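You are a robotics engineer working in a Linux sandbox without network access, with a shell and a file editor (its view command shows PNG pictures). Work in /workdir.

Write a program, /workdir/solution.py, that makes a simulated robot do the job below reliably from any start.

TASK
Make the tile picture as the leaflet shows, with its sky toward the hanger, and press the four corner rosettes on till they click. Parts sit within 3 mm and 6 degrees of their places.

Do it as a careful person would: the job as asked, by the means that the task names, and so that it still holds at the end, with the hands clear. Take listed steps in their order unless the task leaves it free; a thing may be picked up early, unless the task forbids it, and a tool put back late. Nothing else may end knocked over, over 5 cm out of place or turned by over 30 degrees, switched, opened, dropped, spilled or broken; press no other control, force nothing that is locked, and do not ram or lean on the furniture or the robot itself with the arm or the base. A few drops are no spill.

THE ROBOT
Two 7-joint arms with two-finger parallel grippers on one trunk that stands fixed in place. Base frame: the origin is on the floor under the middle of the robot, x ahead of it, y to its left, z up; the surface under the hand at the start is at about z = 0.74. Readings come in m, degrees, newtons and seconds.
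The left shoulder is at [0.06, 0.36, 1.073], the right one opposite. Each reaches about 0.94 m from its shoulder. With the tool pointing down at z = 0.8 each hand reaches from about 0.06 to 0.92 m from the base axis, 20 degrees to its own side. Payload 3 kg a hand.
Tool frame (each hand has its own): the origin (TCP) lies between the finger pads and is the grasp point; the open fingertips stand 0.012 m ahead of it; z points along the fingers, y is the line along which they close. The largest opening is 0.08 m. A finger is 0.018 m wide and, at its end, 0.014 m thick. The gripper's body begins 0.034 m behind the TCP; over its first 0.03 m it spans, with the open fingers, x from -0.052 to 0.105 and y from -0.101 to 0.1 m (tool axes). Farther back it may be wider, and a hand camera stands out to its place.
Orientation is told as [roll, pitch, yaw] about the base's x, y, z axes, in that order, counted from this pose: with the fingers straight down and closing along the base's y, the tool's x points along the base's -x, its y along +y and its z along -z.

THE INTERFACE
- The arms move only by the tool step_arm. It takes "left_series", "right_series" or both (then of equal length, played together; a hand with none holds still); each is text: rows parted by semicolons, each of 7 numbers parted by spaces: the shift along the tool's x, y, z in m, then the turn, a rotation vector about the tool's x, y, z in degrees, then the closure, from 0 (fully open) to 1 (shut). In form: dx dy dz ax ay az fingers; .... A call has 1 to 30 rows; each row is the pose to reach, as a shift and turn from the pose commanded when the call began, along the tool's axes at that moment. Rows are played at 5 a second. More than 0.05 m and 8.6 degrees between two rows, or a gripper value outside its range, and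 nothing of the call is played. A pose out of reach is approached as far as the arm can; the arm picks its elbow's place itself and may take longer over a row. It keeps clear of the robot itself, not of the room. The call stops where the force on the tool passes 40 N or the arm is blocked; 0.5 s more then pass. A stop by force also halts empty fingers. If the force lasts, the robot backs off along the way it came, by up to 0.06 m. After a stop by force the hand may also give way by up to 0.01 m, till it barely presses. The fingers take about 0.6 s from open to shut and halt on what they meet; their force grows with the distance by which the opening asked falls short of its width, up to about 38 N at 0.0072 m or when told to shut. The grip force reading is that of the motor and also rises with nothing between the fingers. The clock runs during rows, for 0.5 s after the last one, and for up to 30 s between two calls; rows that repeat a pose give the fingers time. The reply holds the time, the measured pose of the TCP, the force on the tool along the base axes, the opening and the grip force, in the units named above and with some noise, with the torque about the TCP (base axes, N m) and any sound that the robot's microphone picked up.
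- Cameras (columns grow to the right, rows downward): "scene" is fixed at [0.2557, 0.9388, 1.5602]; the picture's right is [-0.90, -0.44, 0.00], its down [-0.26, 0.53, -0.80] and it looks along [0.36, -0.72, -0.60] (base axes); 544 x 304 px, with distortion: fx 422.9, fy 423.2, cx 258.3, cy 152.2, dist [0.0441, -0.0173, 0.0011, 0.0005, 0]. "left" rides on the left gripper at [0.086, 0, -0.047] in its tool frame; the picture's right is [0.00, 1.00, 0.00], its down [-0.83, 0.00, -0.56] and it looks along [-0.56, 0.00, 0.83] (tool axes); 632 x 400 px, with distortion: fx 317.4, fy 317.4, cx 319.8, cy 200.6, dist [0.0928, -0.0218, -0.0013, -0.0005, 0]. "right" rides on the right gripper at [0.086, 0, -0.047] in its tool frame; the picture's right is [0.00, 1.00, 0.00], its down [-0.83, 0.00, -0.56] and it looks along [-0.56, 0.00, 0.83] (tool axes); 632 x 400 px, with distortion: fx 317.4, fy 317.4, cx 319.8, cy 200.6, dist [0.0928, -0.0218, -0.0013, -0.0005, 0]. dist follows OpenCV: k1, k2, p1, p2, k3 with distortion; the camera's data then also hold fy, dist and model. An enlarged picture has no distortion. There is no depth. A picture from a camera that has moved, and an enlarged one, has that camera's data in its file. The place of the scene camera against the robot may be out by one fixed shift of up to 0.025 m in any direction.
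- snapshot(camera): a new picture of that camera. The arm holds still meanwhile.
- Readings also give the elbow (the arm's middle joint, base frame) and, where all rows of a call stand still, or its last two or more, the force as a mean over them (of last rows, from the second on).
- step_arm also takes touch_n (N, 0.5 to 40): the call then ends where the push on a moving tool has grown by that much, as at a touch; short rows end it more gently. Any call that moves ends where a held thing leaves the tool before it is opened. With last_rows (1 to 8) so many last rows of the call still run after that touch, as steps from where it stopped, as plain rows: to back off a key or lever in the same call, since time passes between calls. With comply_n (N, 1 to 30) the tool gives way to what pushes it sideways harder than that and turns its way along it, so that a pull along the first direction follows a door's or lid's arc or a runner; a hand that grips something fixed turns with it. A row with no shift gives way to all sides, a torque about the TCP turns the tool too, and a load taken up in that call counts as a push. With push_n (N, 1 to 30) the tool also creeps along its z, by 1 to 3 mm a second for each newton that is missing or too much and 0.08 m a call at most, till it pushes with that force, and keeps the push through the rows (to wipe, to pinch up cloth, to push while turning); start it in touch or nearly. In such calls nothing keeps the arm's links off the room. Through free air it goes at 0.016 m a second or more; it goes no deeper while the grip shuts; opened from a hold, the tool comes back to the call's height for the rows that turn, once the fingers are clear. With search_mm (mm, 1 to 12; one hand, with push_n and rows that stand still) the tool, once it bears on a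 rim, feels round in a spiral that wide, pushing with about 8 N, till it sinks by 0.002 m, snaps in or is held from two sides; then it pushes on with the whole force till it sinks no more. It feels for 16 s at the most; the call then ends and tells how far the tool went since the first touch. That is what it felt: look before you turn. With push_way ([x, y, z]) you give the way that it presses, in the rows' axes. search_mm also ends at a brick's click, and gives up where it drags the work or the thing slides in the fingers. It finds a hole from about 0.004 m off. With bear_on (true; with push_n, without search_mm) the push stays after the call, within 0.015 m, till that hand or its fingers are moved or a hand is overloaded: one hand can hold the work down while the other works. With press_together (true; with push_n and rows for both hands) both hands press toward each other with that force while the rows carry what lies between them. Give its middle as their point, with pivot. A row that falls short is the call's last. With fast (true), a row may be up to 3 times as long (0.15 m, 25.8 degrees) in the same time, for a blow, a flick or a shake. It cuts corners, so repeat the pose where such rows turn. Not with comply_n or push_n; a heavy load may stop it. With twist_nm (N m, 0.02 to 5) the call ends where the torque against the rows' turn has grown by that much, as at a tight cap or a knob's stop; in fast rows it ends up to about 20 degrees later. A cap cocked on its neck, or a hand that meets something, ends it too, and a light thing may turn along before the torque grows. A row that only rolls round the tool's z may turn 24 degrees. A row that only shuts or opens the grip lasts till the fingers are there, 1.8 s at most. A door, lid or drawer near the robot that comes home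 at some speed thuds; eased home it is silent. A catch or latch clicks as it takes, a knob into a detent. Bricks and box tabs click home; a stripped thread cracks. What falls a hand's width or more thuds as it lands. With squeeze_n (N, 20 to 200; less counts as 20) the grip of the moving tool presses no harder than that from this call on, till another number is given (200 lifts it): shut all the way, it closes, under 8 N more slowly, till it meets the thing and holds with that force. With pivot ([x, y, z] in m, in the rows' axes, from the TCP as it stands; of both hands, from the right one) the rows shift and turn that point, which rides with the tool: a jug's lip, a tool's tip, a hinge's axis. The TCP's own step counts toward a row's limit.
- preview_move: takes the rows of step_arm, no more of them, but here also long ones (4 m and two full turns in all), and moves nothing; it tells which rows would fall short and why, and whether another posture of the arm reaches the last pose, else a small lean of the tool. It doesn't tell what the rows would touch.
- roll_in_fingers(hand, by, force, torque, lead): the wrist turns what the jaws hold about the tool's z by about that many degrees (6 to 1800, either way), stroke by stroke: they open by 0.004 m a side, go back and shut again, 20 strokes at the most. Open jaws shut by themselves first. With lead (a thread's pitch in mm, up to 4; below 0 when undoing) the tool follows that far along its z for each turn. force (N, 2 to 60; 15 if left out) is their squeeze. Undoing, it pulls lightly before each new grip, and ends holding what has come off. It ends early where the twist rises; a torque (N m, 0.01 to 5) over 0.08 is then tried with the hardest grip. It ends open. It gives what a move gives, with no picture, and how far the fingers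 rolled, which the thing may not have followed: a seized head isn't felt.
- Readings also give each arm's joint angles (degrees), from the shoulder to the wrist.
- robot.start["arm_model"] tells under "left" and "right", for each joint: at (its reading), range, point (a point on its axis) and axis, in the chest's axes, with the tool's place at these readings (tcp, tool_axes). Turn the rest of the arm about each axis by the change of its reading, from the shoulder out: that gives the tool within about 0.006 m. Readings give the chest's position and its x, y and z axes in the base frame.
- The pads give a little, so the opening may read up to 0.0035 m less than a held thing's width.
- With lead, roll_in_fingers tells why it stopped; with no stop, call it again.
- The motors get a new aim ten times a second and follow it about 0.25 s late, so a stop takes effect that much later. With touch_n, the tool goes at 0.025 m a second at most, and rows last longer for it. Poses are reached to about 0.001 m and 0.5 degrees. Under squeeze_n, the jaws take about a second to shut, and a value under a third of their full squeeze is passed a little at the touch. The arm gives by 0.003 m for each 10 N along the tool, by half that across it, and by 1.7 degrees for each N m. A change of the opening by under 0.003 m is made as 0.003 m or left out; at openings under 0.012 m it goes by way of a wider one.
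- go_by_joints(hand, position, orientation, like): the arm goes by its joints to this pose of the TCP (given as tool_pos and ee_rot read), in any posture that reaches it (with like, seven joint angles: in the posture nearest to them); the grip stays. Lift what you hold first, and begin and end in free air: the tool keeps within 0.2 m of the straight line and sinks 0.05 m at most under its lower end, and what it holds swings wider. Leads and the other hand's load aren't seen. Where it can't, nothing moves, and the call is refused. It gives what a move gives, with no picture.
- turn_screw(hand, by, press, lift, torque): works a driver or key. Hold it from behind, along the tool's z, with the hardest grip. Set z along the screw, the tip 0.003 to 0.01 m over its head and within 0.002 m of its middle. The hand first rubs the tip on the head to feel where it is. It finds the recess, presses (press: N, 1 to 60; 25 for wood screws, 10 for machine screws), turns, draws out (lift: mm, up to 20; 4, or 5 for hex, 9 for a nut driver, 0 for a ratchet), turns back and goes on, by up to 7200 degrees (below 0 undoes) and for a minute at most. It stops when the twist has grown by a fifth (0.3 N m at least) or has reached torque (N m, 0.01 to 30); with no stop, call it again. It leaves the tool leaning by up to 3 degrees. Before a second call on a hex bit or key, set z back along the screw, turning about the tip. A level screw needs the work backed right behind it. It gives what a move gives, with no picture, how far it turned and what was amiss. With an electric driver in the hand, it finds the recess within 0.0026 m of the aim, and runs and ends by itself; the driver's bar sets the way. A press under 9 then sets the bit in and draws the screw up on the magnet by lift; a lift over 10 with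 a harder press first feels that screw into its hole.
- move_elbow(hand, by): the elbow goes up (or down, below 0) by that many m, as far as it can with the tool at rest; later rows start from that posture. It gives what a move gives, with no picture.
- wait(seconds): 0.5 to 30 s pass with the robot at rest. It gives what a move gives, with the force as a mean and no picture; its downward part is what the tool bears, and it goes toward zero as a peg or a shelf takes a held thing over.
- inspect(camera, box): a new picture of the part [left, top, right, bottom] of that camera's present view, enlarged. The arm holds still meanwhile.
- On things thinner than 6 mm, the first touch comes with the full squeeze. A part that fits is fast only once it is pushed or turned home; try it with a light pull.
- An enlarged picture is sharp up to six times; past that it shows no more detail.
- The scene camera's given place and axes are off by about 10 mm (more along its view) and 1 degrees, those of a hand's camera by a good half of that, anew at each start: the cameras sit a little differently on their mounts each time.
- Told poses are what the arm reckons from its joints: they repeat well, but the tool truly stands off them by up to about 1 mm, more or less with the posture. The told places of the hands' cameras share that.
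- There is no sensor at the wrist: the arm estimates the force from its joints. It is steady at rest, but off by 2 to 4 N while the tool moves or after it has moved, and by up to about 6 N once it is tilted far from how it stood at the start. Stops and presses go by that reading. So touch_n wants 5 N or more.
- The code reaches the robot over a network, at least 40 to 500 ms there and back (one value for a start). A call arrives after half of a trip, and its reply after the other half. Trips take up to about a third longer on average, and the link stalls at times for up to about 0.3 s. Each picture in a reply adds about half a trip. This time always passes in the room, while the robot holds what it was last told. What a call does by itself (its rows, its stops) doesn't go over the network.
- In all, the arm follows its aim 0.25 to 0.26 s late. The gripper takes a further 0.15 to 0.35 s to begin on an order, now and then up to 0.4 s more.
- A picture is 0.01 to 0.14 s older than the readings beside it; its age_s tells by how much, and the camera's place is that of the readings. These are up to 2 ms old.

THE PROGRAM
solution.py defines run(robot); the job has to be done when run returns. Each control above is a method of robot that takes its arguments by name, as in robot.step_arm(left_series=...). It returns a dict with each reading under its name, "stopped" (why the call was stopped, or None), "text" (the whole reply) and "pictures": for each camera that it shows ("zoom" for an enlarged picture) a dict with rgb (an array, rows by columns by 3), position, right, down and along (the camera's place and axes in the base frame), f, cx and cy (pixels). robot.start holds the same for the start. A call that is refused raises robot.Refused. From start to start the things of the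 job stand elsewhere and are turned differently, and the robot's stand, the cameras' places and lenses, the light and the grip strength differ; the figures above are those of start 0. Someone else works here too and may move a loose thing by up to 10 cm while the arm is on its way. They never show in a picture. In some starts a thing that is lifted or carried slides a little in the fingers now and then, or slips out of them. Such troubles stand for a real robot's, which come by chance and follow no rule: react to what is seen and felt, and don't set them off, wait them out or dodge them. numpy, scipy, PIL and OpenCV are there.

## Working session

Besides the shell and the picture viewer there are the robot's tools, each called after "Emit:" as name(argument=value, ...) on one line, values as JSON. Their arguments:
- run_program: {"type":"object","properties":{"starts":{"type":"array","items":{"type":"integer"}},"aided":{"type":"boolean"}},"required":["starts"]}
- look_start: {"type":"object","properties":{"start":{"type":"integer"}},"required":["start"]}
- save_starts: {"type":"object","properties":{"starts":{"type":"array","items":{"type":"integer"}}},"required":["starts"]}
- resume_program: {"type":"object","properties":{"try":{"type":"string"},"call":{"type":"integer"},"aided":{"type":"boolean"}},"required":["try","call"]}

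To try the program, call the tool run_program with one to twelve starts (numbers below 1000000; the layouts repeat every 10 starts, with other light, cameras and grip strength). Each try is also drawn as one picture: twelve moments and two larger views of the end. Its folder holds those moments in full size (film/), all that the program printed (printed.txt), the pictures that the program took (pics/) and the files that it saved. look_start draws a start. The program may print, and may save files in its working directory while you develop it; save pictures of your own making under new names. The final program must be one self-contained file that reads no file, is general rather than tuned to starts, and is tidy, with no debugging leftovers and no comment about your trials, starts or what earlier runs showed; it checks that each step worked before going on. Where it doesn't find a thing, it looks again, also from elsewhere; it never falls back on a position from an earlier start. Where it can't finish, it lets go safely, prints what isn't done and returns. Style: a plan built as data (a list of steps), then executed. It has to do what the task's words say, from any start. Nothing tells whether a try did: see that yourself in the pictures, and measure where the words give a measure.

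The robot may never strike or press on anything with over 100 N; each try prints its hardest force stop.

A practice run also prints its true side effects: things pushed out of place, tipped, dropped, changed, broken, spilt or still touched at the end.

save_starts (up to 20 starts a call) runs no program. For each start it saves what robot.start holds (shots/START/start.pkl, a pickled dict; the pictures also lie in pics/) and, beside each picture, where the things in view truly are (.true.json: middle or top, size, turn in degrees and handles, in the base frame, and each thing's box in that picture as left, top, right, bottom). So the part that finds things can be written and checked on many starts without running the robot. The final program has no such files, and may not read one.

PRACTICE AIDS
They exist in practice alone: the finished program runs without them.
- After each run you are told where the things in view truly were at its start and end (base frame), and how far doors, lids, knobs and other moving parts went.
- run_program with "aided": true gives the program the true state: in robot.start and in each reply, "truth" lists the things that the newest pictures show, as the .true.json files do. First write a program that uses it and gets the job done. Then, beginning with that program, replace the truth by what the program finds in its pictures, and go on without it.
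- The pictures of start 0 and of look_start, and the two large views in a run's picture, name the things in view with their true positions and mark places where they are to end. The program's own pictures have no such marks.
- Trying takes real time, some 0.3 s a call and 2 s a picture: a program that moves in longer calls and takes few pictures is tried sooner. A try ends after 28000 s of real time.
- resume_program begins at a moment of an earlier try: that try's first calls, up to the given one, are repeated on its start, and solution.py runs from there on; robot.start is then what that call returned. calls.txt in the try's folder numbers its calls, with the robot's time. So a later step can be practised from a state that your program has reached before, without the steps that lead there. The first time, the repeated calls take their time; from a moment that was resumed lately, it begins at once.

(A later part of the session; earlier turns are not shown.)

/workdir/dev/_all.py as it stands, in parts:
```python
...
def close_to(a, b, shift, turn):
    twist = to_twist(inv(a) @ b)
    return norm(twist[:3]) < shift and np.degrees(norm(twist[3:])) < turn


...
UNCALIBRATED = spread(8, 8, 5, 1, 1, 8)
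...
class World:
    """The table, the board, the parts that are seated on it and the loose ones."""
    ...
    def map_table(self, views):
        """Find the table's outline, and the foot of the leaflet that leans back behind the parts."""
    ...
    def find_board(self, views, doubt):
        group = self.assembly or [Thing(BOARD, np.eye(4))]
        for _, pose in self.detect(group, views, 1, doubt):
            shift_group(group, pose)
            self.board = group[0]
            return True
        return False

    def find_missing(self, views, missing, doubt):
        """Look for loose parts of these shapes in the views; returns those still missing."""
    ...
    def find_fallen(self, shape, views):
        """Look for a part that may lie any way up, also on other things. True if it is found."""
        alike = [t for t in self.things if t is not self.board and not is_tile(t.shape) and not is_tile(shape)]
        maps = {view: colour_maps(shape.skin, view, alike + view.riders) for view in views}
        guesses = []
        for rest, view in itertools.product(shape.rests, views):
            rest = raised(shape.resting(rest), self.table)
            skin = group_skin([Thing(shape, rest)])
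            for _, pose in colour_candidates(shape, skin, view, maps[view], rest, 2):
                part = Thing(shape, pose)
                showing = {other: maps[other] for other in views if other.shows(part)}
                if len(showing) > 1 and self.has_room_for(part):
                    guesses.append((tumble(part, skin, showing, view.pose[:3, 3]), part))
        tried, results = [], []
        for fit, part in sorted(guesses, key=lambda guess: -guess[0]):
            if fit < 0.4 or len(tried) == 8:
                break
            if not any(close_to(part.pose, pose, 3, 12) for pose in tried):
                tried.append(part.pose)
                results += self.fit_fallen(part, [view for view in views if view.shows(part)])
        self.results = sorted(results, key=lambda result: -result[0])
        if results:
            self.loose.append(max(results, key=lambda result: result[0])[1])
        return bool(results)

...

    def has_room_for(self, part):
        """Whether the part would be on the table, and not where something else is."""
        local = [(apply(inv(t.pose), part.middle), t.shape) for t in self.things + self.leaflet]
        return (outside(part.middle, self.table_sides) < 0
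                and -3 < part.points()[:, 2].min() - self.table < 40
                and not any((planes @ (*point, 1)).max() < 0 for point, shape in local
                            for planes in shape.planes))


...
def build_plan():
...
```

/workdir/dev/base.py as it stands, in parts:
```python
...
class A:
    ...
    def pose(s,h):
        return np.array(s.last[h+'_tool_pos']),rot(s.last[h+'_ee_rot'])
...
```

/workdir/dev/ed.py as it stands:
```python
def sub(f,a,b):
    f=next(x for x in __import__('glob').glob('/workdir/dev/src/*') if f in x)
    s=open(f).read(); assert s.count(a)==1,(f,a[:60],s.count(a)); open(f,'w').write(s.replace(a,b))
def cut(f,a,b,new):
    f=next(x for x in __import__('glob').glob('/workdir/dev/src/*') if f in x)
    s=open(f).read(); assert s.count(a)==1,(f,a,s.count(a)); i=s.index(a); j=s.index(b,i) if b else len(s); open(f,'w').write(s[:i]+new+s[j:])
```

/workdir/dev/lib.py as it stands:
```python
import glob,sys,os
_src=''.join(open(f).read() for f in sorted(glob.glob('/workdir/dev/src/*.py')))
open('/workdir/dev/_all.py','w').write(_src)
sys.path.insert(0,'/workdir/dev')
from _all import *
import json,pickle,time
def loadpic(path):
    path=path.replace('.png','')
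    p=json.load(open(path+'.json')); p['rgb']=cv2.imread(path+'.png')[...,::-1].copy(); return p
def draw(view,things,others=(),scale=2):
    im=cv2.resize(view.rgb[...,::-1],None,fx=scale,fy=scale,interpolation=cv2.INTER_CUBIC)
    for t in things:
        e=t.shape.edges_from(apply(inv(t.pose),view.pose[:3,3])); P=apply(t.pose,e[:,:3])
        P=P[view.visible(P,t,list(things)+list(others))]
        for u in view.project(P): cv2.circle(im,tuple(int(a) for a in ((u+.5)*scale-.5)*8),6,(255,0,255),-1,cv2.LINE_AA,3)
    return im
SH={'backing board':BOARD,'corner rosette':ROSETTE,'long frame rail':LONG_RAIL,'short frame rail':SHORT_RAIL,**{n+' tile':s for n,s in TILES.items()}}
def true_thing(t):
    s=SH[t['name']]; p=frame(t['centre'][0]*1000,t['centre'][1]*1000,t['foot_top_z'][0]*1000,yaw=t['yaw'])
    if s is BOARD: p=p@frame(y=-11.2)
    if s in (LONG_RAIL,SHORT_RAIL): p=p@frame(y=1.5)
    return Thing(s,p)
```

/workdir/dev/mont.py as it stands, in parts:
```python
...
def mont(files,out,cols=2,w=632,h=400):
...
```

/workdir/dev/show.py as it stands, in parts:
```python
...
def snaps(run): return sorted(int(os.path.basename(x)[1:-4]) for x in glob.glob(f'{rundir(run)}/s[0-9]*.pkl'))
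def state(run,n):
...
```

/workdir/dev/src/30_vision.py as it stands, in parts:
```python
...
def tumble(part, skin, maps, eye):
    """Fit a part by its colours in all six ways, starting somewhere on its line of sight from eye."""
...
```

```bash
cd /workdir/dev; cat tail.py; cat mock.py; cat t_fall.py; cat drops.py; cat mkresume.py; cat mont.py; cat t_drop.py
```

```text
# ======== DEV ONLY ========
import pickle as _pk, time as _tm, traceback as _tb, sys as _sys
_log=open('log.txt','w'); _S={'n':0}
def L(*a): _log.write(' '.join(str(x) for x in a)+'\n'); _log.flush()
def _t(T): t=to_twist(T); return np.r_[t[:3],np.degrees(t[3:])].round(2).tolist()
def _p(T): return np.r_[T[:3,3],Rotation.from_matrix(T[:3,:3]).as_euler('xyz',degrees=True)].round(1).tolist()
_TR={}
def _truth(r):
    tr=r.get('truth') or []
    if isinstance(tr,dict): tr=tr.get('things',[])
    for t in tr:
        if 'centre' not in t: continue
        c=np.array(t['centre'])*1000; old=_TR.setdefault(t['name'],[])
        if not any(norm(c-o)<2.5 for o in old):
            if _S['n']>32: L('  TRUTH',{k:v for k,v in t.items() if k not in('box','size')})
            old.append(c)
class _R:
    def __init__(s,r): s.r=r; s.start=r.start; s.Refused=r.Refused
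    def __getattr__(s,n):
        f=getattr(s.r,n)
        def g(**k):
            _S['n']+=1; r=f(**k)
            if n=='step_arm':
                h='left' if 'left_series' in k else 'right'
                ex=[l for l in r['text'].split('\n') if not l.startswith(('t:','left_','right_','chest','left joints','right joints'))]
                L('   #%d'%_S['n'],r['t'],h[0],k[h+'_series'].count(';')+1,{a:b for a,b in k.items() if 'series' not in a} or '',[round(v*1000,1) for v in r[h+'_tool_pos']],r[h+'_ee_rot'],'F',r[h+'_wrist_force'],'gap',round(r[h+'_finger_gap']*1000,1),'J',[int(x) for x in r[h+'_joint angles']],ex or '')
            elif n!='snapshot': L('   #%d'%_S['n'],n,k,r['text'][:60],[r[x+'_joint angles'] for x in ('left','right')])
            else:
                j=_S['job']; L('   #%d'%_S['n'],n,k); _truth(r)
                _pk.dump(dict(truth=r.get('truth'),note=_S.get('note'),sides=j.world.table_sides,leaflet=[(t.pose,t.shape.solids) for t in j.world.leaflet],clicked=j.clicked,start={**s.start,'truth':0,'pictures':{k:{a:b for a,b in p.items() if a!='rgb'} for k,p in s.start['pictures'].items()}},table=j.world.table,board=j.world.board and j.world.board.pose,seated={a:(t.shape.name,t.pose) for a,t in j.world.seated.items()},loose=[(t.shape.name,t.pose) for t in j.world.loose],
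                    hands={h.side:dict(err=h.mount_error,mount=h.told_mount,gap=h.gap,held=h.held and h.held.shape.name,hold=h.hold,width=h.width) for h in j.hands}),open('s%03d.pkl'%_S['n'],'wb'))
            return r
        return g
def _wrap(c,n,post=None,pre=None):
    f=getattr(c,n)
    def g(*a,**k):
        t0=_tm.process_time()
        if pre: L('>',n,pre(*a,**k))
        try: r=f(*a,**k)
        except Trouble as e:
            if not getattr(e,'seen',0): L('!! TROUBLE',n,e); e.seen=1
            raise
        if post: L('<',n,post(r,*a,**k),'%.1fs'%(_tm.process_time()-t0))
        return r
    setattr(c,n,g)
_settle=settle
def settle(*a,**k): _S['last']=r=_settle(*a,**k); return r
def _stock(r,j,*a): return r,round(float(j.world.table),2),[(h.side,_t(h.mount_error)) for h in j.hands],'missing',[s.name for s in j.missing_shapes()],[(t.shape.name,_p(t.pose)) for t in j.world.things+j.world.leaflet]
_wrap(Job,'take_stock',_stock)
def _conf(r,w,g,*a,**k): return g[0].shape.name,bool(r),np.round(_S['last'],2).tolist(),_p(g[0].pose)
_cf=World.confirm
def _cf2(w,g,v,*a,**k):
    r=_cf(w,g,v,*a,**k)
    if not r or not _S.get('stock') or g[0].shape is BOARD: L('< confirm',*_conf(r,w,g))
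    return r
World.confirm=_cf2
_ts=Job.take_stock
def _ts2(j,v):
    _S['stock']=1
    try: return _ts(j,v)
    finally: _S['stock']=0
Job.take_stock=_ts2
_wrap(Job,'measure_hold',lambda r,j,h,v:(_t(h.hold@inv(_S['hold0'])),round(float(edge_support([h.held],[_nor(v)],[])[0]),2)))
def _nor(v):
    import copy; w=copy.copy(v); w.riders=v.riders[:1]; return w
def _took(r,j,t,c):
    for h in j.hands:
        if h.held: _S['hold0']=h.hold; return t.shape.name,h.side,_p(inv(h.hold)@DOWN),h.width
    return r
_wrap(Job,'take',_took,lambda j,t,c:t.shape.name)
def _sit(r,j,s,v):
    p=j.world.seated[s.name]; a,b,c=off_place(j.world.board,s,p)
    return s.name,bool(r),round(float(edge_support([p],[v],j.world.things)[0]),2),a.round(2).tolist(),round(float(b),1),round(float(c),1)
_wrap(Job,'sits',_sit)
_wrap(Job,'advance',None,lambda j,s:'======== '+s.name)
_wrap(Job,'move_part',None,lambda j,p,*a:p.shape.name)
_wrap(Job,'set_down',None,lambda j,h,p:_p(p))
_wrap(Job,'seat',None,lambda j,h,s:h.side)
def _drop(h,poses,k):
    """dev: open the fingers at row k while moving"""
    if k>16: h.play(poses[:k-12]); poses=poses[k-12:]; k=12
    part=poses[:k+3]; part+= [part[-1]]*(k+3-len(part))
    rows=[np.r_[t[:3]/1000,np.degrees(t[3:]),1.0 if i<k-1 else 1-(h.width+14)/80] for i,t in enumerate(to_twist(inv(h.aim)@p) for p in part)]
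    h.read(h.robot.step_arm(**{h.side+'_series':';'.join(' '.join('%.5f'%v for v in r) for r in rows)})); h.aim=h.pose
    L('DROP',h.held.shape.name,'row',k,'of',len(poses),_p(h.pose)); h.gap=0.0; h.closure=1-(h.width+14)/80
_init=Job.__init__
def _i(s,*a): _init(s,*a); _S['job']=s
Job.__init__=_i
_run=run
def run(robot):
    t0=_tm.time()
    try: _run(_R(robot))
    except Exception: L(_tb.format_exc()); print(_tb.format_exc()[-600:])
    print('real %.0f s, cpu %.0f s'%(_tm.time()-t0,_tm.process_time()),'left:',[s.name for s in _S['job'].steps_left])
from show import *
import _all as A
from truth import things
class Rob:
    class Refused(Exception): pass
    def __init__(s,start): s.start=start
def make(seed,jitter=0,moves=0,verbose=False,tab=None):
    st=pickle.load(open(f'../shots/{seed%30}/start.pkl','rb')); rng=np.random.default_rng(seed)
    job=Job(Rob(st),build_plan()); w=job.world; ev=[]; job.ev=ev
    vs=[View(st['pictures'][h],camera_pose(st['pictures'][h])) for h in('left','right')]
    T=[]
    for k in (0,10,20):
        for t in things(seed%10+k):
            if t['name'] in SH:
                q=true_thing(t)
                if not any(o.shape is q.shape and distance(o.pose,q.pose)<12 for o in T): T.append(q)
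    assert len(T)==15,(len(T),[(t.shape.name,P(t.pose)) for t in T])
    for t in T: t.pose=t.pose@frame(*rng.normal(size=2)*jitter,0,yaw=rng.normal()*jitter)
    w.board=[t for t in T if t.shape is BOARD][0]; w.loose=[t for t in T if t.shape is not BOARD]
    w.map_table(vs); job.calibrated=job.up_to_date=True
    for _ in range(moves):
        for _ in range(100):
            t=T[rng.integers(15)]; a=rng.uniform(0,6.28); r=rng.uniform(40,100); old=t.pose
            t.pose=frame(r*np.cos(a),r*np.sin(a))@t.pose@frame(yaw=rng.uniform(-15,15)); pts=apply(t.pose,t.shape.edges[:,:3])
            far=min(distance(t.pose,frame(*h.shoulder)) for h in job.hands)
            if w.lift(pts,w.obstacles(t),12)<2 and outside(pts,w.table_sides).max()<-10 and far<880 and t.pose[0,3]<915: break
            t.pose=old
    return job
def play(h,poses,**o):
    j=CUR[0]; w=j.world; ob=w.obstacles(h.held) if not getattr(j,'dragging',0) else []
    for p in poses:
        if h.reach(p)>FULL_REACH+1: j.ev.append(f'REACH {h.reach(p):.0f}')
    p=poses[-1]
    if len(poses)>3 and 'touch_n' not in o and not getattr(j,'fine',0):
        for q in poses[1:-1]:
            pts=hand_points(h.gap,h.gap)
            if h.held: pts=np.vstack([pts,apply(h.hold,h.held.shape.edges[::2,:3])])
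            if norm(q[:2,3]-h.aim[:2,3])>8 and norm(q[:2,3]-p[:2,3])>8 and h.held is not None and w.lift(apply(q,pts),ob,0)>1.5: j.ev.append('HIT'); break
    h.aim=h.pose=p; j.calls=getattr(j,'calls',0)+1
    if h.closure<1 and not h.held: h.gap=80*(1-h.closure)
    if h.held: h.held.pose=h.pose@h.hold
CUR=[None]
Hand.play=play; Hand.look=lambda h:None; Hand.heard=lambda h,s:s=='click'; Job.lower=lambda *a:True
World.confirm=lambda *a,**k:True; Job.measure_hold=lambda *a:None; Job.sits=lambda *a:True
def _survey(j): raise SystemExit
_take=Job.take
def take(j,t,choose):
    def c():
        p=choose()
        if p: p.hand.nextgap=p.grasp.width-.7; j.last=p
        return p
    r=_take(j,t,c)
    if r:
        p=j.last; j.ev.append(f"{t.shape.name.replace(' tile','').replace(' rail','')[:5]}:{p.hand.side[0]}"+(f"/L{tilt(p.grasp.pose@DOWN):.0f}" if tilt(p.grasp.pose@DOWN)>1 else '')+(f"/o{p.opening-p.grasp.width:.0f}" if p.opening-p.grasp.width<12 else ''))
    return r
Job.take=take
def set_opening(h,o):
    h.closure=float(np.clip(1-o/80,0,1)); h.gap=h.nextgap if o==0 else o
Hand.set_opening=set_opening
def go(seed,**k):
    j=make(seed,**k); CUR[0]=j; t0=time.time(); b0=j.world.board.pose; res='OK'
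    try:
        while j.steps_left: j.advance(j.steps_left[0])
    except Trouble as e: res='FAIL '+j.steps_left[0].name+': '+str(e)
    return j,res,time.time()-t0,distance(b0,j.world.board.pose)
if __name__=='__main__':
    for s in eval(sys.argv[1]):
        j,res,t,d=go(s,**eval(sys.argv[2] if len(sys.argv)>2 else '{}'))
        print(s,res,f'{t:.0f}s board {d:.0f}mm',len(j.ev),' '.join(j.ev) if len(sys.argv)<=3 or res!='OK' else '',flush=True)
from drops import *
ims=[]; D=drops(RUNS); only=eval(sys.argv[2]) if len(sys.argv)>2 else None
for run in eval(sys.argv[1]):
    run=RUNS[run]; extra=[]
    for i,o in enumerate(D):
        if o['run']!=run or not o['t']: continue
        vs=[state(run,n)[0] for n in o['ns']]; w=state(run,o['ns'][0])[1]; s=pickle.load(open(f"{rundir(run)}/s{o['ns'][0]:03d}.pkl",'rb')); w.table_sides=s['sides']
        now=tl(s); tb=[t for t in now if t['name']=='backing board']
        if tb and distance(true_thing(tb[0]).pose,w.board.pose)>5: w.board=true_thing(tb[0]); w.confirm([w.board],vs)
        w.loose+=[e for e in extra]; [w.confirm([e],[v for v in vs if v.shows(e)]) for e in extra if any(v.shows(e) for v in vs)]
        t=o['t']; c=np.array(t['centre'])*1000; t0=time.time(); sh=BYNAME[o['name']]
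        ok=w.find_fallen(sh,vs); p=w.loose[-1] if ok else None
        if ok: extra.append(p); mid=apply(p.pose,(sh.corners.min(0)+sh.corners.max(0))/2)
        bad=not ok or norm(mid-c)>3.5 or abs(tilt(p.pose)-t['tilt'])>5
        print(i,'BAD' if bad else 'ok ',o['name'],'true',t['tilt'],round(t['foot_top_z'][0]*1000-740),'views',sum(v.inside(v.project(c),15) for v in vs),*((f'err {norm(mid-c):.1f} tilt {tilt(p.pose):.0f}',np.round(p.note,2),'next',[(round(float(m-w.results[0][0]),2),round(tilt(q.pose))) for m,q in w.results if not close_to(q.pose,p.pose,4,8)][:2]) if ok else ()),f'{time.time()-t0:.0f}s',flush=True)
        if bad:
            for v in vs[:2]:
                im=draw(v,[p] if ok else [],w.things); u=v.project(c)*2; r=220 if 'long' in o['name'] else 150 if 'short' in o['name'] else 110
                im=cv2.resize(cv2.getRectSubPix(im,(2*r,2*r),tuple(u.tolist())),(260,260)); cv2.putText(im,str(i),(2,14),0,0.5,(0,255,255)); ims.append(im)
pickle.dump(ims,open(f'bad{sys.argv[1][1]}.pkl','wb'))
from show import *
def tl(s):
    tr=s.get('truth') or []
    return tr.get('things',[]) if isinstance(tr,dict) else tr
def drops(runs):
    out=[]
    for run in runs:
        d=rundir(run); known=[]; cur=None
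        for n in snaps(run):
            s=pickle.load(open(f'{d}/s{n:03d}.pkl','rb'))
            if s['note'] and s['note'][1]==0:
                c=[t for t in tl(s) if t['name'] in SH and SH[t['name']].name==s['note'][0] and 'centre' in t]
                far=lambda t:min([norm(np.subtract(t['centre'],k['centre'])) for k in known if k['name']==t['name']]+[1])
                cur=dict(run=run,ns=[],name=s['note'][0],t=max(c,key=far) if c else None,earlier=[o for o in out if o['run']==run]); out.append(cur)
            if s['note']: cur['ns'].append(n)
            known+= [t for t in tl(s) if 'centre' in t]
    return out
RUNS=['15_10','15_12','15_13','15_15','15_17','15_19']
if __name__=='__main__':
    D=drops(RUNS); ims=[]
    for i,o in enumerate(D):
        t=o['t']; 
        if not t: print(i,o['name'],'unseen'); continue
        if t['tilt']>2 or t['foot_top_z'][0]>0.7415:
            v=state(o['run'],o['ns'][0])[0]; u=v.project(np.array(t['centre'])*1000); r=110 if 'long' in o['name'] else 75 if 'short' in o['name'] else 55 if 'tile' in o['name'] else 40
            im=cv2.resize(cv2.getRectSubPix(v.rgb[...,::-1].copy(),(2*r,2*r),tuple(u.tolist())),(200,200),interpolation=cv2.INTER_CUBIC)
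            cv2.putText(im,f"{i} t{t['tilt']} z{t['foot_top_z'][0]*1000-740:.0f}",(2,14),0,0.5,(0,255,255)); ims.append(im)
    for k in('tile','rail','rosette'): print(k,[(o['t']['tilt'],round(o['t']['foot_top_z'][0]*1000-740)) for o in D if k in o['name'] and o['t']])
    mont(ims,'m.png',8,200,200)
# usage: mkresume.py RUN_START CALL [test.py]  -> solution.py that restores the job state saved at that snapshot call
from show import *
import base64
run,n=sys.argv[1],int(sys.argv[2]); d=rundir(run); start=int(d.split('start')[-1])
s=pickle.load(open(f'{d}/s{n:03d}.pkl','rb'))
st=pickle.load(open(f'../shots/{start%30}/start.pkl','rb'))
if 'sides' not in s:
    w=state(run,n)[1]; w.map_table([View(st['pictures'][h],camera_pose(st['pictures'][h])) for h in('left','right')])
    s['sides']=w.table_sides; s['leaflet']=[(t.pose,t.shape.solids) for t in w.leaflet]; s['clicked']=set()
st=dict(s.get('start') or st); st['pictures']={k:{a:b for a,b in p.items() if a!='rgb'} for k,p in st['pictures'].items()}
s['start']=st; s['n']=n
os.system('./build.sh')
open('../solution.py','a').write(f'''
import base64
_RES=_pk.loads(base64.b64decode({base64.b64encode(pickle.dumps(s))!r}))
def restore(robot):
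    r=_R(robot); now=r.start; r.start=_RES['start']; j=Job(r,build_plan()); w=j.world; s=_RES; _S['n']=s['n']
    by={{x.name:x for x in [BOARD,ROSETTE,LONG_RAIL,SHORT_RAIL,*TILES.values()]}}
    w.table=s['table']; w.table_sides=s['sides']; w.board=Thing(BOARD,s['board'])
    for p,so in s['leaflet']:
        sh=Shape('leaflet',0); [sh.solid(x) for x in so]; w.leaflet=[Thing(sh,p)]
    w.seated={{k:Thing(by[a],b) for k,(a,b) in s['seated'].items()}}; w.loose=[Thing(by[a],b) for a,b in s['loose']]; j.clicked=set(s['clicked'])
    for h in j.hands:
        q=s['hands'][h.side]; h.read(now); h.aim=h.pose; h.mount_error=q['err']; h.told_mount=q['mount']; h.closure=max(0,1-h.gap/80)
        if q['held']:
            h.hold,h.width,h.closure=q['hold'],q['width'],1.0; _S['hold0']=h.hold
            h.held=min([t for t in w.loose if t.shape.name==q['held']],key=lambda t:distance(t.pose,h.pose))
    j.calibrated=j.up_to_date=True
    return j
def test(j): j.execute()
def run(robot):
    try: test(restore(robot))
    except Exception: L(_tb.format_exc()); print(_tb.format_exc()[-600:])
'''+(open(sys.argv[3]).read() if len(sys.argv)>3 else ''))
import cv2,numpy as np,sys
def mont(files,out,cols=2,w=632,h=400):
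    L=[]
    for f in files:
        a=cv2.imread(f) if isinstance(f,str) else f
        s=min(w/a.shape[1],h/a.shape[0]); a=cv2.resize(a,None,fx=s,fy=s,interpolation=cv2.INTER_CUBIC if s>1 else cv2.INTER_AREA)
        b=np.zeros((h,w,3),np.uint8); b[:min(h,a.shape[0]),:min(w,a.shape[1])]=a[:h,:w]
        if isinstance(f,str): cv2.putText(b,f.split('/')[-1][:-4],(4,14),0,0.5,(0,255,255),1)
        L.append(b)
    while len(L)%cols: L.append(np.zeros((h,w,3),np.uint8))
    cv2.imwrite(out,np.vstack([np.hstack(L[i:i+cols]) for i in range(0,len(L),cols)]))
if __name__=='__main__':
    c=int(sys.argv[1]); w=int(sys.argv[2]); mont(sys.argv[3:],'/workdir/dev/m.png',c,w,int(w*400/632))
def run(robot):
    j=Job(_R(robot),build_plan()); j.get_bearings(); w=j.world
    rng=np.random.default_rng(int(abs(w.board.pose[0,3])*1000)); parts=list(w.loose); rng.shuffle(parts)
    for part in parts:
        try:
            first=lambda:next(iter(possible_picks(w,j.hands,part,part_grasps(part.shape))),None)
            if not j.take(part,first): continue
            h=j.holder
            goal=h.pose.copy(); goal[:2,3]=w.board.pose[:2,3]+rng.uniform(-60,60,2); goal[2,3]+=40; goal=goal@frame(yaw=rng.uniform(-40,40))
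            while h.reach(goal)>705: goal[:2,3]+=0.01*(h.shoulder[:2]-goal[:2,3])
            poses=j.route(h,goal); _drop(h,poses,int(rng.integers(4,len(poses)+1)))
            at=h.pose[:3,3].copy(); at[2]=w.table; h.held=None; w.loose.remove(part); h.closure=0.0
            h.move(raised(h.aim,60)); facing=h.bearing(h.pose)
            for turn in (0,-70,70):
                _S['note']=(part.shape.name,turn); j.look_at(h,at,250,12,facing+turn); _S['note']=None
        except Trouble as e:
            L('TROUBLE',e)
            for h in j.hands: h.held=None; h.set_opening(80); h.move(raised(h.aim,40))
```

```bash
cd /workdir/dev; cat show.py; cat o0.txt o1.txt; ls /workdir /workdir/tries 2>/dev/null | head -60
```

```text
from lib import *
from mont import mont
BYNAME={s.name:s for s in SH.values()}
def rundir(run):
    r,_,st=str(run).partition('_'); return glob.glob(f'/workdir/runs/{int(r):03d}_start{st or "*"}')[0]
def snaps(run): return sorted(int(os.path.basename(x)[1:-4]) for x in glob.glob(f'{rundir(run)}/s[0-9]*.pkl'))
def state(run,n):
    d=rundir(run)
    k=sorted(int(os.path.basename(x)[1:-4]) for x in glob.glob(f'{d}/s[0-9]*.pkl')).index(n)
    f=sorted([x for x in glob.glob(f'{d}/pics/*.png') if int(os.path.basename(x).split('_')[0])>0],key=lambda x:int(os.path.basename(x).split('_')[0]))[k]; side='left' if 'left' in f.split('/')[-1] else 'right'
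    p=loadpic(f); s=pickle.load(open(f'{d}/s{n:03d}.pkl','rb')); h=s['hands'][side]
    told=camera_pose(p); tool=told@inv(h['mount'])
    riders=[Thing(finger_shape(h['gap']),tool)]
    held=None
    if h['held']: held=Thing(BYNAME[h['held']],tool@h['hold']); riders.append(held)
    v=View(p,told@h['err'],riders)
    w=World(); w.table=s['table']
    if s['board'] is not None: w.board=Thing(BOARD,s['board'])
    w.seated={k:Thing(BYNAME[a],b) for k,(a,b) in s['seated'].items()}
    w.loose=[Thing(BYNAME[a],b) for a,b in s['loose']]
    if held:
        t=min([t for t in w.loose if t.shape is held.shape],key=lambda t:norm(t.pose[:3,3]-held.pose[:3,3]),default=None)
        if t: w.loose.remove(t)
    return v,w,held,tool,h
def P(T): return np.r_[T[:3,3],Rotation.from_matrix(T[:3,:3]).as_euler('xyz',degrees=True)].round(1).tolist()
if __name__=='__main__':
    run=sys.argv[1]; ims=[]
    for n in sys.argv[2:]:
        raw=n.endswith('r'); n=int(n.rstrip('r'))
        v,w,held,tool,h=state(run,n)
        im=draw(v,[] if raw else w.things+([held] if held else [])); cv2.putText(im,str(n),(4,24),0,0.9,(0,255,255),2); ims.append(im)
    mont(ims,'/workdir/dev/m.png',2 if len(ims)>1 else 1,*( (948,600) if len(ims)>1 else (1264,800)))
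0 ok  short rail true 24 13 views 3 err 1.0 tilt 21 [0.68 0.81] next [] 5s
1 ok  cloud tile true 0 10 views 3 err 0.9 tilt 0 [0.95 0.86] next [] 1s
2 ok  hut tile true 0 0 views 3 err 1.3 tilt 0 [0.9  0.75] next [] 1s
3 BAD short rail true 4 12 views 3 err 3.2 tilt 75 [0.62 0.77] next [] 4s
4 BAD rosette true 75 -5 views 2 err 1.4 tilt 59 [0.56 0.82] next [] 6s
5 BAD rosette true 75 -5 views 1 8s
6 BAD rosette true 0 13 views 3 err 2.8 tilt 17 [0.58 0.69] next [] 6s
7 ok  trunk tile true 0 0 views 3 err 1.2 tilt 0 [0.91 0.84] next [] 2s
8 BAD long rail true 0 0 views 3 err 5.5 tilt 88 [0.52 0.78] next [] 4s
9 ok  palm tile true 0 0 views 3 err 1.1 tilt 0 [0.88 0.79] next [] 2s
10 ok  long rail true 0 0 views 3 err 0.7 tilt 0 [0.91 0.81] next [(-0.12, 179)] 4s
11 ok  rosette true 0 0 views 3 err 1.4 tilt 0 [0.81 0.76] next [(-0.01, 0), (-0.01, 0)] 12s
12 ok  short rail true 4 0 views 3 err 1.4 tilt 0 [0.82 0.8 ] next [(-0.13, 178), (-0.2, 10)] 4s
13 ok  rosette true 0 13 views 3 err 1.8 tilt 0 [0.73 0.66] next [(-0.01, 1)] 8s
14 ok  short rail true 0 0 views 3 err 1.6 tilt 0 [0.78 0.82] next [] 4s
15 BAD long rail true 49 0 views 3 err 3.6 tilt 114 [0.62 0.84] next [(-0.14, 0), (-0.18, 4)] 6s
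16 ok  cloud tile true 0 0 views 3 err 1.5 tilt 0 [0.9  0.89] next [] 2s
17 ok  rosette true 0 0 views 2 err 1.5 tilt 0 [0.8  0.78] next [(-0.27, 38), (-0.38, 33)] 7s
18 ok  sun tile true 21 0 views 3 err 1.0 tilt 23 [0.91 0.79] next [] 1s
19 ok  long rail true 0 0 views 3 err 1.3 tilt 0 [0.77 0.79] next [(-0.01, 168), (-0.09, 176)] 4s
20 ok  boat tile true 0 0 views 3 err 1.1 tilt 0 [0.92 0.71] next [] 3s
21 ok  rosette true 0 0 views 3 err 1.3 tilt 0 [0.83 0.79] next [] 10s
22 ok  trunk tile true 33 0 views 3 err 1.1 tilt 33 [0.93 0.77] next [] 2s
23 ok  rosette true 75 -5 views 3 err 1.0 tilt 76 [0.83 0.82] next [(-0.04, 71)] 8s
24 BAD long rail true 5 11 views 3 5s
25 BAD short rail true 2 11 views 3 6s
26 BAD long rail true 15 11 views 3 3s
27 ok  sun tile true 18 0 views 3 err 0.8 tilt 19 [0.96 0.76] next [(-0.53, 19)] 2s
28 ok  trunk tile true 0 0 views 3 err 1.0 tilt 0 [0.93 0.83] next [] 2s
29 ok  cloud tile true 0 0 views 3 err 0.5 tilt 0 [0.89 0.87] next [] 2s
30 ok  rosette true 0 0 views 3 err 0.7 tilt 0 [0.86 0.75] next [(-0.0, 0), (-0.0, 0)] 5s
31 ok  hut tile true 23 0 views 3 err 0.6 tilt 23 [0.96 0.61] next [] 1s
32 BAD short rail true 1 29 views 3 err 58.1 tilt 8 [0.7  0.73] next [(-0.16, 86)] 5s
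33 ok  boat tile true 7 21 views 3 err 0.6 tilt 8 [0.94 0.67] next [] 2s
34 ok  rosette true 0 0 views 3 err 0.9 tilt 0 [0.88 0.76] next [(-0.01, 0), (-0.01, 0)] 6s
35 BAD rosette true 75 -5 views 2 10s
36 BAD palm tile true 17 11 views 3 2s
37 BAD long rail true 0 13 views 3 err 3.5 tilt 89 [0.56 0.75] next [(-0.02, 87), (-0.05, 84)] 3s
38 ok  trunk tile true 0 0 views 3 err 1.2 tilt 0 [0.89 0.82] next [] 1s
39 ok  hut tile true 13 0 views 3 err 1.1 tilt 13 [0.94 0.72] next [] 1s
40 ok  rosette true 0 0 views 3 err 1.5 tilt 0 [0.78 0.74] next [(-0.0, 0), (-0.0, 0)] 8s
41 BAD rosette true 0 11 views 3 9s
42 BAD rosette true 161 -5 views 3 9s
43 ok  boat tile true 21 18 views 2 err 2.2 tilt 21 [0.92 0.71] next [(-0.6, 24)] 1s
44 ok  rosette true 0 0 views 3 err 1.5 tilt 0 [0.81 0.81] next [(-0.0, 0), (-0.07, 1)] 10s
45 ok  boat tile true 0 0 views 3 err 1.1 tilt 0 [0.9  0.72] next [] 1s
46 BAD short rail true 18 10 views 3 4s
47 BAD long rail true 13 11 views 3 5s
48 ok  trunk tile true 13 0 views 3 err 0.3 tilt 13 [0.97 0.8 ] next [] 3s
49 ok  hut tile true 14 0 views 3 err 0.8 tilt 14 [0.94 0.67] next [(-0.42, 0)] 2s
50 BAD short rail true 90 11 views 3 err 116.7 tilt 163 [0.55 0.77] next [] 6s
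51 ok  palm tile true 13 0 views 3 err 1.2 tilt 13 [0.94 0.78] next [(-0.46, 0)] 2s
52 ok  rosette true 161 -5 views 3 err 0.7 tilt 163 [0.79 0.78] next [(-0.02, 162), (-0.07, 159)] 9s
53 BAD long rail true 12 11 views 3 6s
54 ok  cloud tile true 0 0 views 3 err 0.9 tilt 0 [0.92 0.88] next [] 1s
55 ok  long rail true 90 0 views 3 err 2.0 tilt 91 [0.79 0.84] next [] 5s
56 BAD long rail true 0 0 views 3 4s
57 ok  trunk tile true 0 0 views 3 err 0.9 tilt 0 [0.86 0.82] next [] 2s
58 BAD hut tile true 0 11 views 3 2s
59 BAD rosette true 81 8 views 3 7s
60 BAD short rail true 0 21 views 3 6s
61 ok  rosette true 0 0 views 3 err 0.7 tilt 0 [0.77 0.7 ] next [(-0.01, 0), (-0.02, 0)] 11s
62 BAD cloud tile true 22 14 views 3 4s
63 ok  boat tile true 0 0 views 3 err 0.3 tilt 0 [0.9 0.7] next [] 2s
64 BAD sun tile true 17 13 views 3 err 98.3 tilt 23 [0.81 0.59] next [] 2s
65 BAD short rail true 8 11 views 3 7s
66 ok  palm tile true 0 0 views 2 err 0.7 tilt 0 [0.92 0.81] next [(-0.64, 27)] 2s
67 ok  rosette true 9 12 views 3 err 2.9 tilt 12 [0.58 0.58] next [] 6s
/workdir:
__pycache__
dev
pics
runs
shots
solution.py
start0
```

```bash
cd /workdir/dev; export OMP_NUM_THREADS=1 OPENBLAS_NUM_THREADS=1; cat lib.py; python3 - <<'E'
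from ed import *
sub('50_','''                if len(showing) > 1 and self.has_room_for(part):
                    guesses.append((tumble(part, skin, showing, view.pose[:3, 3]), part))
''','''                if len(showing) > 1:
                    guesses.append((tumble(part, skin, showing, view.pose[:3, 3]), part))
''')
sub('50_','''            if not any(close_to(part.pose, pose, 3, 12) for pose in tried):''','''            if self.has_room_for(part, 8) and not any(close_to(part.pose, pose, 3, 12) for pose in tried):''')
sub('50_','''    def has_room_for(self, part):''','''    def has_room_for(self, part, slack=3):''')
sub('50_','''and -3 < part''','''and -slack < part''')
E
(python3 t_fall.py "[0,1,2]" > o0.txt 2>&1 &); python3 t_fall.py "[3,4,5]" > o1.txt 2>&1; sleep 20; grep -h BAD o0.txt o1.txt; tail -n1 o0.txt
```

```text
import glob,sys,os
_src=''.join(open(f).read() for f in sorted(glob.glob('/workdir/dev/src/*.py')))
open('/workdir/dev/_all.py','w').write(_src)
sys.path.insert(0,'/workdir/dev')
from _all import *
import json,pickle,time
def loadpic(path):
    path=path.replace('.png','')
    p=json.load(open(path+'.json')); p['rgb']=cv2.imread(path+'.png')[...,::-1].copy(); return p
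def draw(view,things,others=(),scale=2):
    im=cv2.resize(view.rgb[...,::-1],None,fx=scale,fy=scale,interpolation=cv2.INTER_CUBIC)
    for t in things:
        e=t.shape.edges_from(apply(inv(t.pose),view.pose[:3,3])); P=apply(t.pose,e[:,:3])
        P=P[view.visible(P,t,list(things)+list(others))]
        for u in view.project(P): cv2.circle(im,tuple(int(a) for a in ((u+.5)*scale-.5)*8),6,(255,0,255),-1,cv2.LINE_AA,3)
    return im
SH={'backing board':BOARD,'corner rosette':ROSETTE,'long frame rail':LONG_RAIL,'short frame rail':SHORT_RAIL,**{n+' tile':s for n,s in TILES.items()}}
def true_thing(t):
    s=SH[t['name']]; p=frame(t['centre'][0]*1000,t['centre'][1]*1000,t['foot_top_z'][0]*1000,yaw=t['yaw'])
    if s is BOARD: p=p@frame(y=-11.2)
    if s in (LONG_RAIL,SHORT_RAIL): p=p@frame(y=1.5)
    return Thing(s,p)
3 BAD short rail true 4 12 views 3 err 3.2 tilt 75 [0.62 0.77] next [] 3s
4 BAD rosette true 75 -5 views 2 err 1.4 tilt 59 [0.56 0.82] next [] 6s
5 BAD rosette true 75 -5 views 1 err 222.4 tilt 12 [0.58 0.57] next [] 6s
6 BAD rosette true 0 13 views 3 err 2.8 tilt 17 [0.58 0.69] next [] 6s
8 BAD long rail true 0 0 views 3 err 5.5 tilt 88 [0.52 0.78] next [] 4s
15 BAD long rail true 49 0 views 3 err 3.6 tilt 114 [0.62 0.84] next [(-0.14, 0), (-0.18, 4)] 4s
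24 BAD long rail true 5 11 views 3 err 5.8 tilt 162 [0.66 0.71] next [(-0.03, 102), (-0.04, 62)] 5s
25 BAD short rail true 2 11 views 3 err 0.6 tilt 176 [0.76 0.73] next [(-0.11, 11), (-0.19, 92)] 5s
26 BAD long rail true 15 11 views 3 4s
32 BAD short rail true 1 29 views 3 err 58.3 tilt 9 [0.71 0.73] next [(-0.16, 101), (-0.17, 86)] 7s
35 BAD rosette true 75 -5 views 2 11s
37 BAD long rail true 0 13 views 3 err 1.2 tilt 180 [0.83 0.68] next [(-0.2, 89), (-0.22, 87)] 5s
41 BAD rosette true 0 11 views 3 7s
42 BAD rosette true 161 -5 views 3 7s
47 BAD long rail true 13 11 views 3 err 2.8 tilt 22 [0.55 0.68] next [] 5s
50 BAD short rail true 90 11 views 3 err 116.9 tilt 15 [0.64 0.75] next [(-0.05, 163)] 4s
53 BAD long rail true 12 11 views 3 4s
56 BAD long rail true 0 0 views 3 4s
59 BAD rosette true 81 8 views 3 err 1.4 tilt 72 [0.64 0.71] next [] 7s
60 BAD short rail true 0 21 views 3 err 2.4 tilt 19 [0.72 0.7 ] next [(-0.13, 169)] 6s
65 BAD short rail true 8 11 views 3 7s
67 BAD rosette true 9 12 views 3 9s
35 BAD rosette true 75 -5 views 2 11s
```

```bash
cd /workdir/dev; export OMP_NUM_THREADS=1 OPENBLAS_NUM_THREADS=1; python3 - <<'E'
import pickle
from mont import mont
a=pickle.load(open('bad0.pkl','rb')); b=pickle.load(open('bad3.pkl','rb'))
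print(len(a),len(b))
mont(a+b,'m.png',8,230,230)
E
```

```text
22 22
```

View /workdir/dev/m.png

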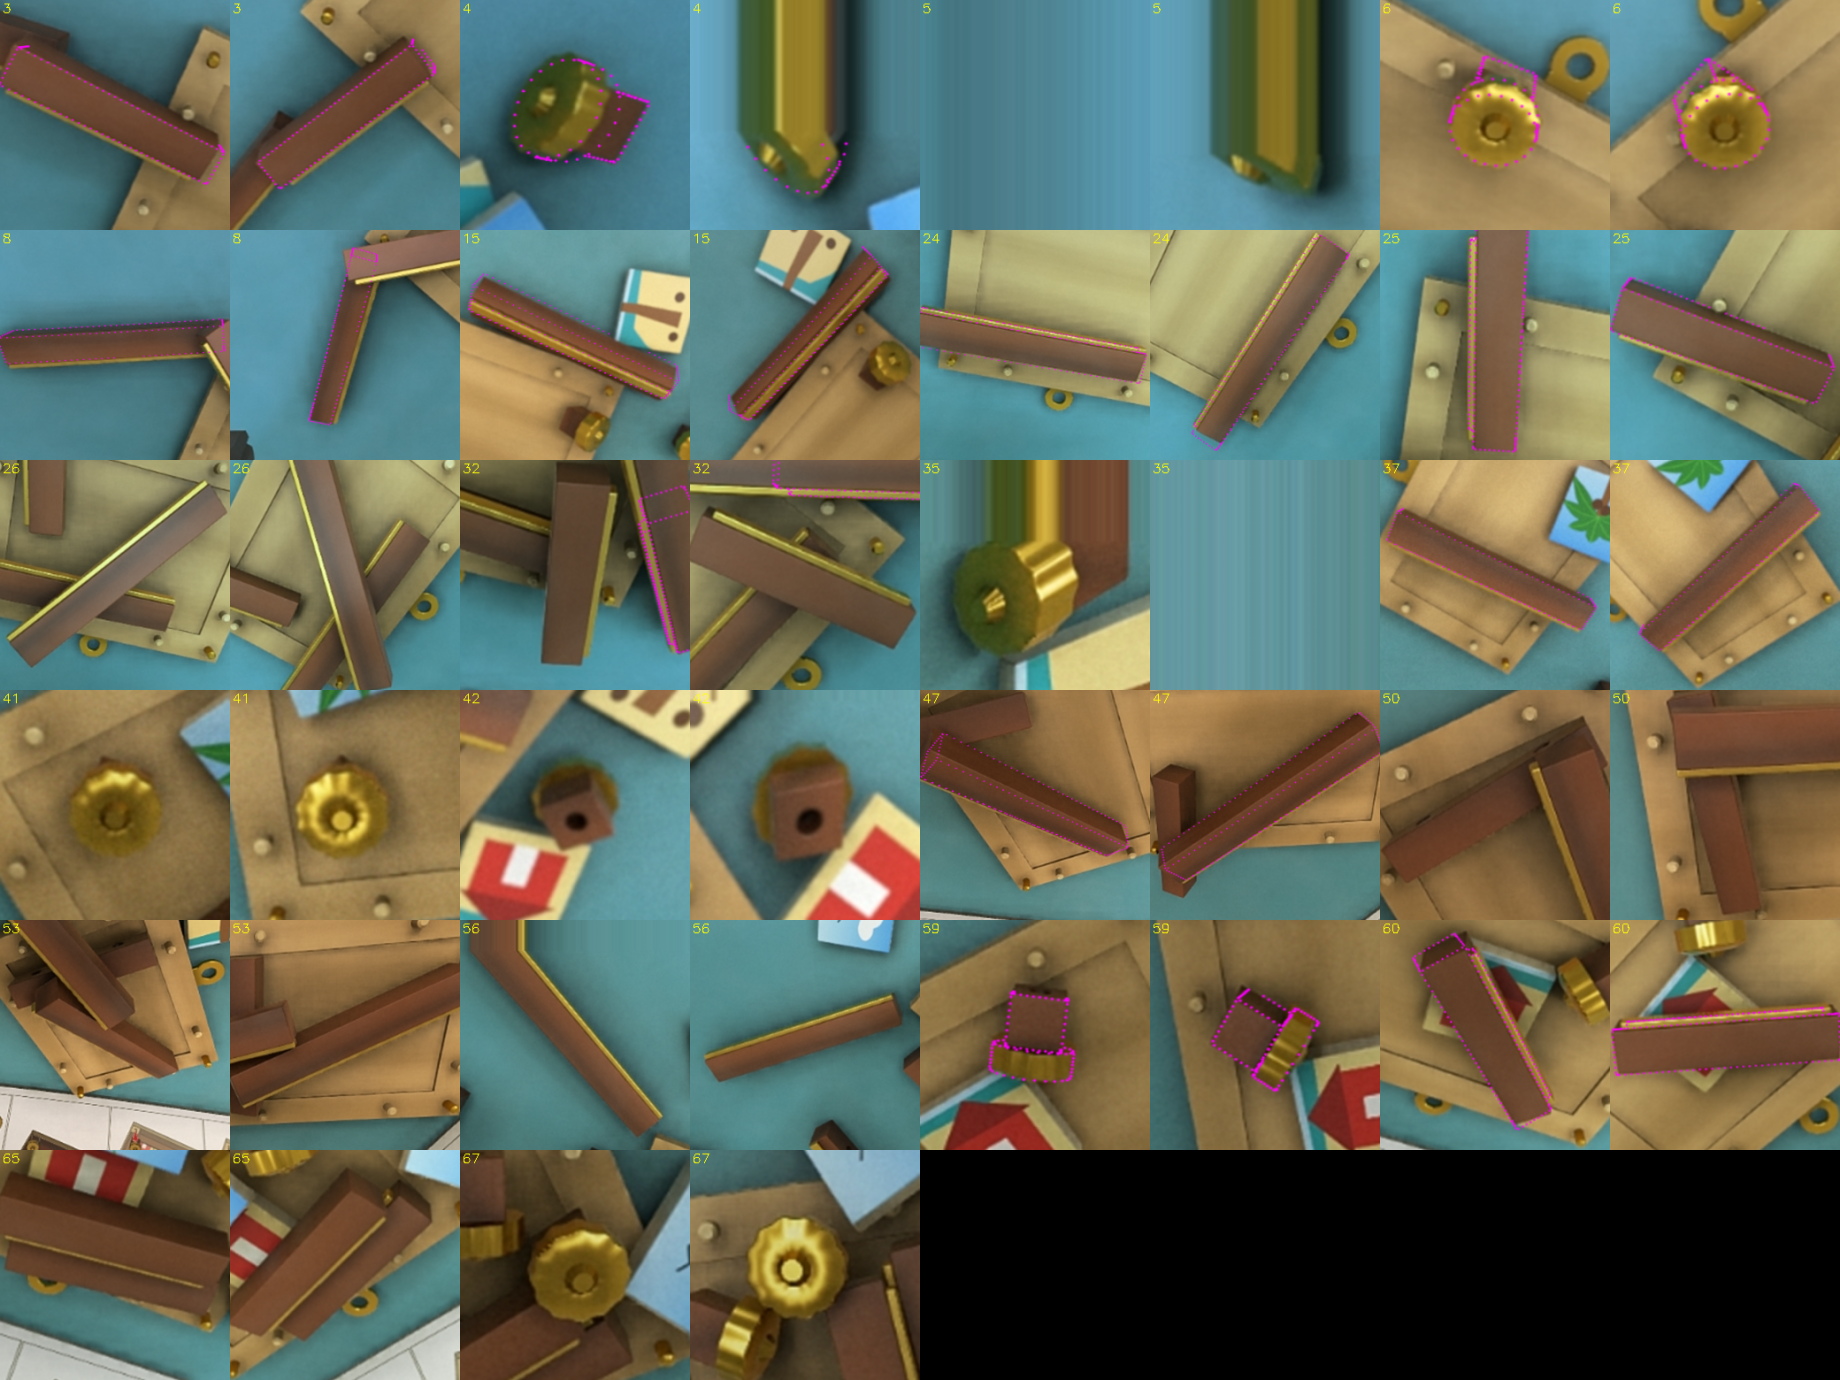

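```bash
cd /workdir/dev; export OMP_NUM_THREADS=1 OPENBLAS_NUM_THREADS=1; ls ../runs; cat > t_det.py <<'E'
from show import *
for run in sys.argv[1:]:
    ns=snaps(run)[:4]; vs=[state(run,n)[0] for n in ns]; t0=time.time()
    w=World(); w.map_table(vs); ok=w.find_board(vs,UNCALIBRATED)
    miss=w.find_missing(vs,[s.shape for s in build_plan()],UNCALIBRATED)
    print(run,ok,[s.name for s in miss],'%.0fs'%(time.time()-t0),flush=True)
E
(python3 t_det.py 14_1 14_3 14_4 14_6 14_8 14_9 > o0.txt 2>&1 &); python3 t_det.py 15_10 15_12 15_13 15_15 15_17 15_19; sleep 8; cat o0.txt
```

```text
002_start1
003_start0
004_start0
006_start0
007_start0
008_start0
009_start0
009_start1
010_start0
010_start2
011_start2
012_start2
013_start2
014_start1
014_start3
014_start4
014_start6
014_start8
014_start9
015_start10
015_start12
015_start13
015_start15
015_start17
015_start19
15_10 True ['trunk tile'] 21s
15_12 True [] 30s
15_13 True ['long rail', 'short rail', 'short rail'] 22s
15_15 True ['trunk tile', 'long rail', 'short rail', 'short rail'] 23s
15_17 True [] 26s
15_19 True [] 39s
14_1 True ['hut tile', 'long rail', 'short rail', 'short rail'] 26s
14_3 True ['trunk tile'] 24s
14_4 True ['long rail', 'short rail', 'short rail'] 22s
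14_6 True ['trunk tile'] 28s
14_8 True [] 30s
14_9 True ['trunk tile'] 38s
```

```bash
cd /workdir/dev; export OMP_NUM_THREADS=1 OPENBLAS_NUM_THREADS=1; for r in 014_start1 014_start3 014_start4 014_start6 014_start8 014_start9; do grep -m3 "^< take_stock" ../runs/$r/log.txt | cut -c1-260; done; sed -i "s#glob.glob('/workdir/dev/src/\*.py')#glob.glob('/workdir/dev/'+os.environ.get('SRC','src')+'/*.py')#" lib.py; SRC=src_v2 python3 t_det.py 14_1 14_3 14_4 14_6 14_8 14_9
```

```text
< take_stock (False, 739.86, [('right', [-1.69, -2.73, 0.56, -0.33, -0.29, 0.01]), ('left', [-3.55, 3.35, -12.32, -0.04, -0.36, -0.43])], 'missing', ['hut tile'], [('board', [748.8, -87.7, 739.8, 0.2, -0.2, -22.2]), ('cloud tile', [692.9, 148.9, 739.2, -0.1, -
< take_stock (False, 739.86, [('right', [-1.69, -2.73, 0.56, -0.33, -0.29, 0.01]), ('left', [-3.55, 3.35, -12.32, -0.04, -0.36, -0.43])], 'missing', ['hut tile'], [('board', [748.7, -87.6, 739.9, 0.1, -0.2, -22.2]), ('cloud tile', [693.0, 148.8, 739.3, -0.1, -
< take_stock (True, 739.86, [('right', [-1.69, -2.73, 0.56, -0.33, -0.29, 0.01]), ('left', [-3.55, 3.35, -12.32, -0.04, -0.36, -0.43])], 'missing', [], [('board', [748.7, -87.7, 740.1, 0.2, -0.2, -22.2]), ('cloud tile', [693.0, 148.8, 739.3, -0.1, -0.0, 134.0]
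< take_stock (True, 739.9, [('right', [2.34, 5.13, 3.77, -0.33, -0.07, -0.16]), ('left', [2.21, -0.61, -2.87, -0.2, -0.36, -0.03])], 'missing', [], [('board', [764.8, -188.9, 740.6, 0.1, 0.2, -91.3]), ('cloud tile', [670.9, 331.1, 740.1, 0.1, -0.0, -158.5]), (
< take_stock (True, 739.9, [('right', [2.34, 5.13, 3.77, -0.33, -0.07, -0.16]), ('left', [2.21, -0.61, -2.87, -0.2, -0.36, -0.03])], 'missing', [], [('board', [744.9, -203.3, 740.4, 0.0, 0.3, -76.3]), ('cloud tile', [671.0, 331.2, 740.2, 0.1, -0.0, -158.4]), (
< take_stock (True, 739.9, [('right', [2.34, 5.13, 3.77, -0.33, -0.07, -0.16]), ('left', [2.21, -0.61, -2.87, -0.2, -0.36, -0.03])], 'missing', [], [('board', [745.0, -202.6, 740.4, 0.1, 0.3, -76.2]), ('sun tile', [756.1, -149.2, 751.5, 0.1, 0.3, -76.2]), ('pa
< take_stock (True, 739.96, [('right', [-2.18, -4.45, 0.51, 0.01, -0.49, 0.1]), ('left', [1.3, -2.96, -3.08, 0.04, 0.19, -0.45])], 'missing', [], [('board', [739.3, -171.5, 739.9, -0.1, 0.0, 92.0]), ('cloud tile', [782.6, 272.1, 740.4, 0.1, 0.1, 45.7]), ('trun
< take_stock (True, 740.08, [('right', [-4.44, 4.83, -7.76, 0.16, -0.24, -0.63]), ('left', [3.5, -2.72, -10.41, -0.18, 0.09, -0.25])], 'missing', [], [('board', [798.3, -105.8, 739.9, 0.2, 0.1, -137.2]), ('cloud tile', [850.7, 64.4, 739.6, -0.1, 0.0, 165.4]), 
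< take_stock (True, 740.08, [('right', [-4.44, 4.83, -7.76, 0.16, -0.24, -0.63]), ('left', [3.5, -2.72, -10.41, -0.18, 0.09, -0.25])], 'missing', [], [('board', [692.8, -149.4, 739.3, 0.1, 0.1, -139.5]), ('sun tile', [745.0, -134.8, 750.1, 0.1, 0.1, -139.4]), 
< take_stock (True, 740.08, [('right', [-4.44, 4.83, -7.76, 0.16, -0.24, -0.63]), ('left', [3.5, -2.72, -10.41, -0.18, 0.09, -0.25])], 'missing', [], [('board', [692.7, -149.3, 739.4, 0.1, 0.1, -139.5]), ('sun tile', [745.0, -134.7, 750.2, 0.1, 0.1, -139.5]), 
< take_stock (True, 740.04, [('right', [-2.12, 1.17, -4.87, 0.13, 0.59, -0.73]), ('left', [-0.63, -1.79, 0.95, 0.08, -0.37, -0.65])], 'missing', [], [('board', [714.8, 49.9, 739.6, -0.2, -0.3, 55.5]), ('cloud tile', [734.8, 239.4, 740.2, 0.1, -0.0, 14.4]), ('t
< take_stock (True, 740.04, [('right', [-2.12, 1.17, -4.87, 0.13, 0.59, -0.73]), ('left', [-0.63, -1.79, 0.95, 0.08, -0.37, -0.65])], 'missing', [], [('board', [712.1, 53.9, 740.7, -0.2, -0.0, 60.6]), ('cloud tile', [734.7, 239.4, 740.2, 0.1, -0.0, 14.4]), ('t
< take_stock (True, 739.46, [('right', [4.54, 3.46, -8.56, -0.25, 0.14, 0.13]), ('left', [-0.72, 3.72, -2.03, 0.58, -0.17, -0.03])], 'missing', [], [('board', [735.5, -40.5, 739.0, 0.1, 0.2, -90.0]), ('cloud tile', [596.7, -105.5, 739.0, 0.0, -0.0, -58.1]), ('
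14_1 True ['hut tile'] 43s
14_3 True [] 36s
14_4 True [] 38s
14_6 True [] 40s
14_8 True [] 36s
14_9 True [] 46s
```

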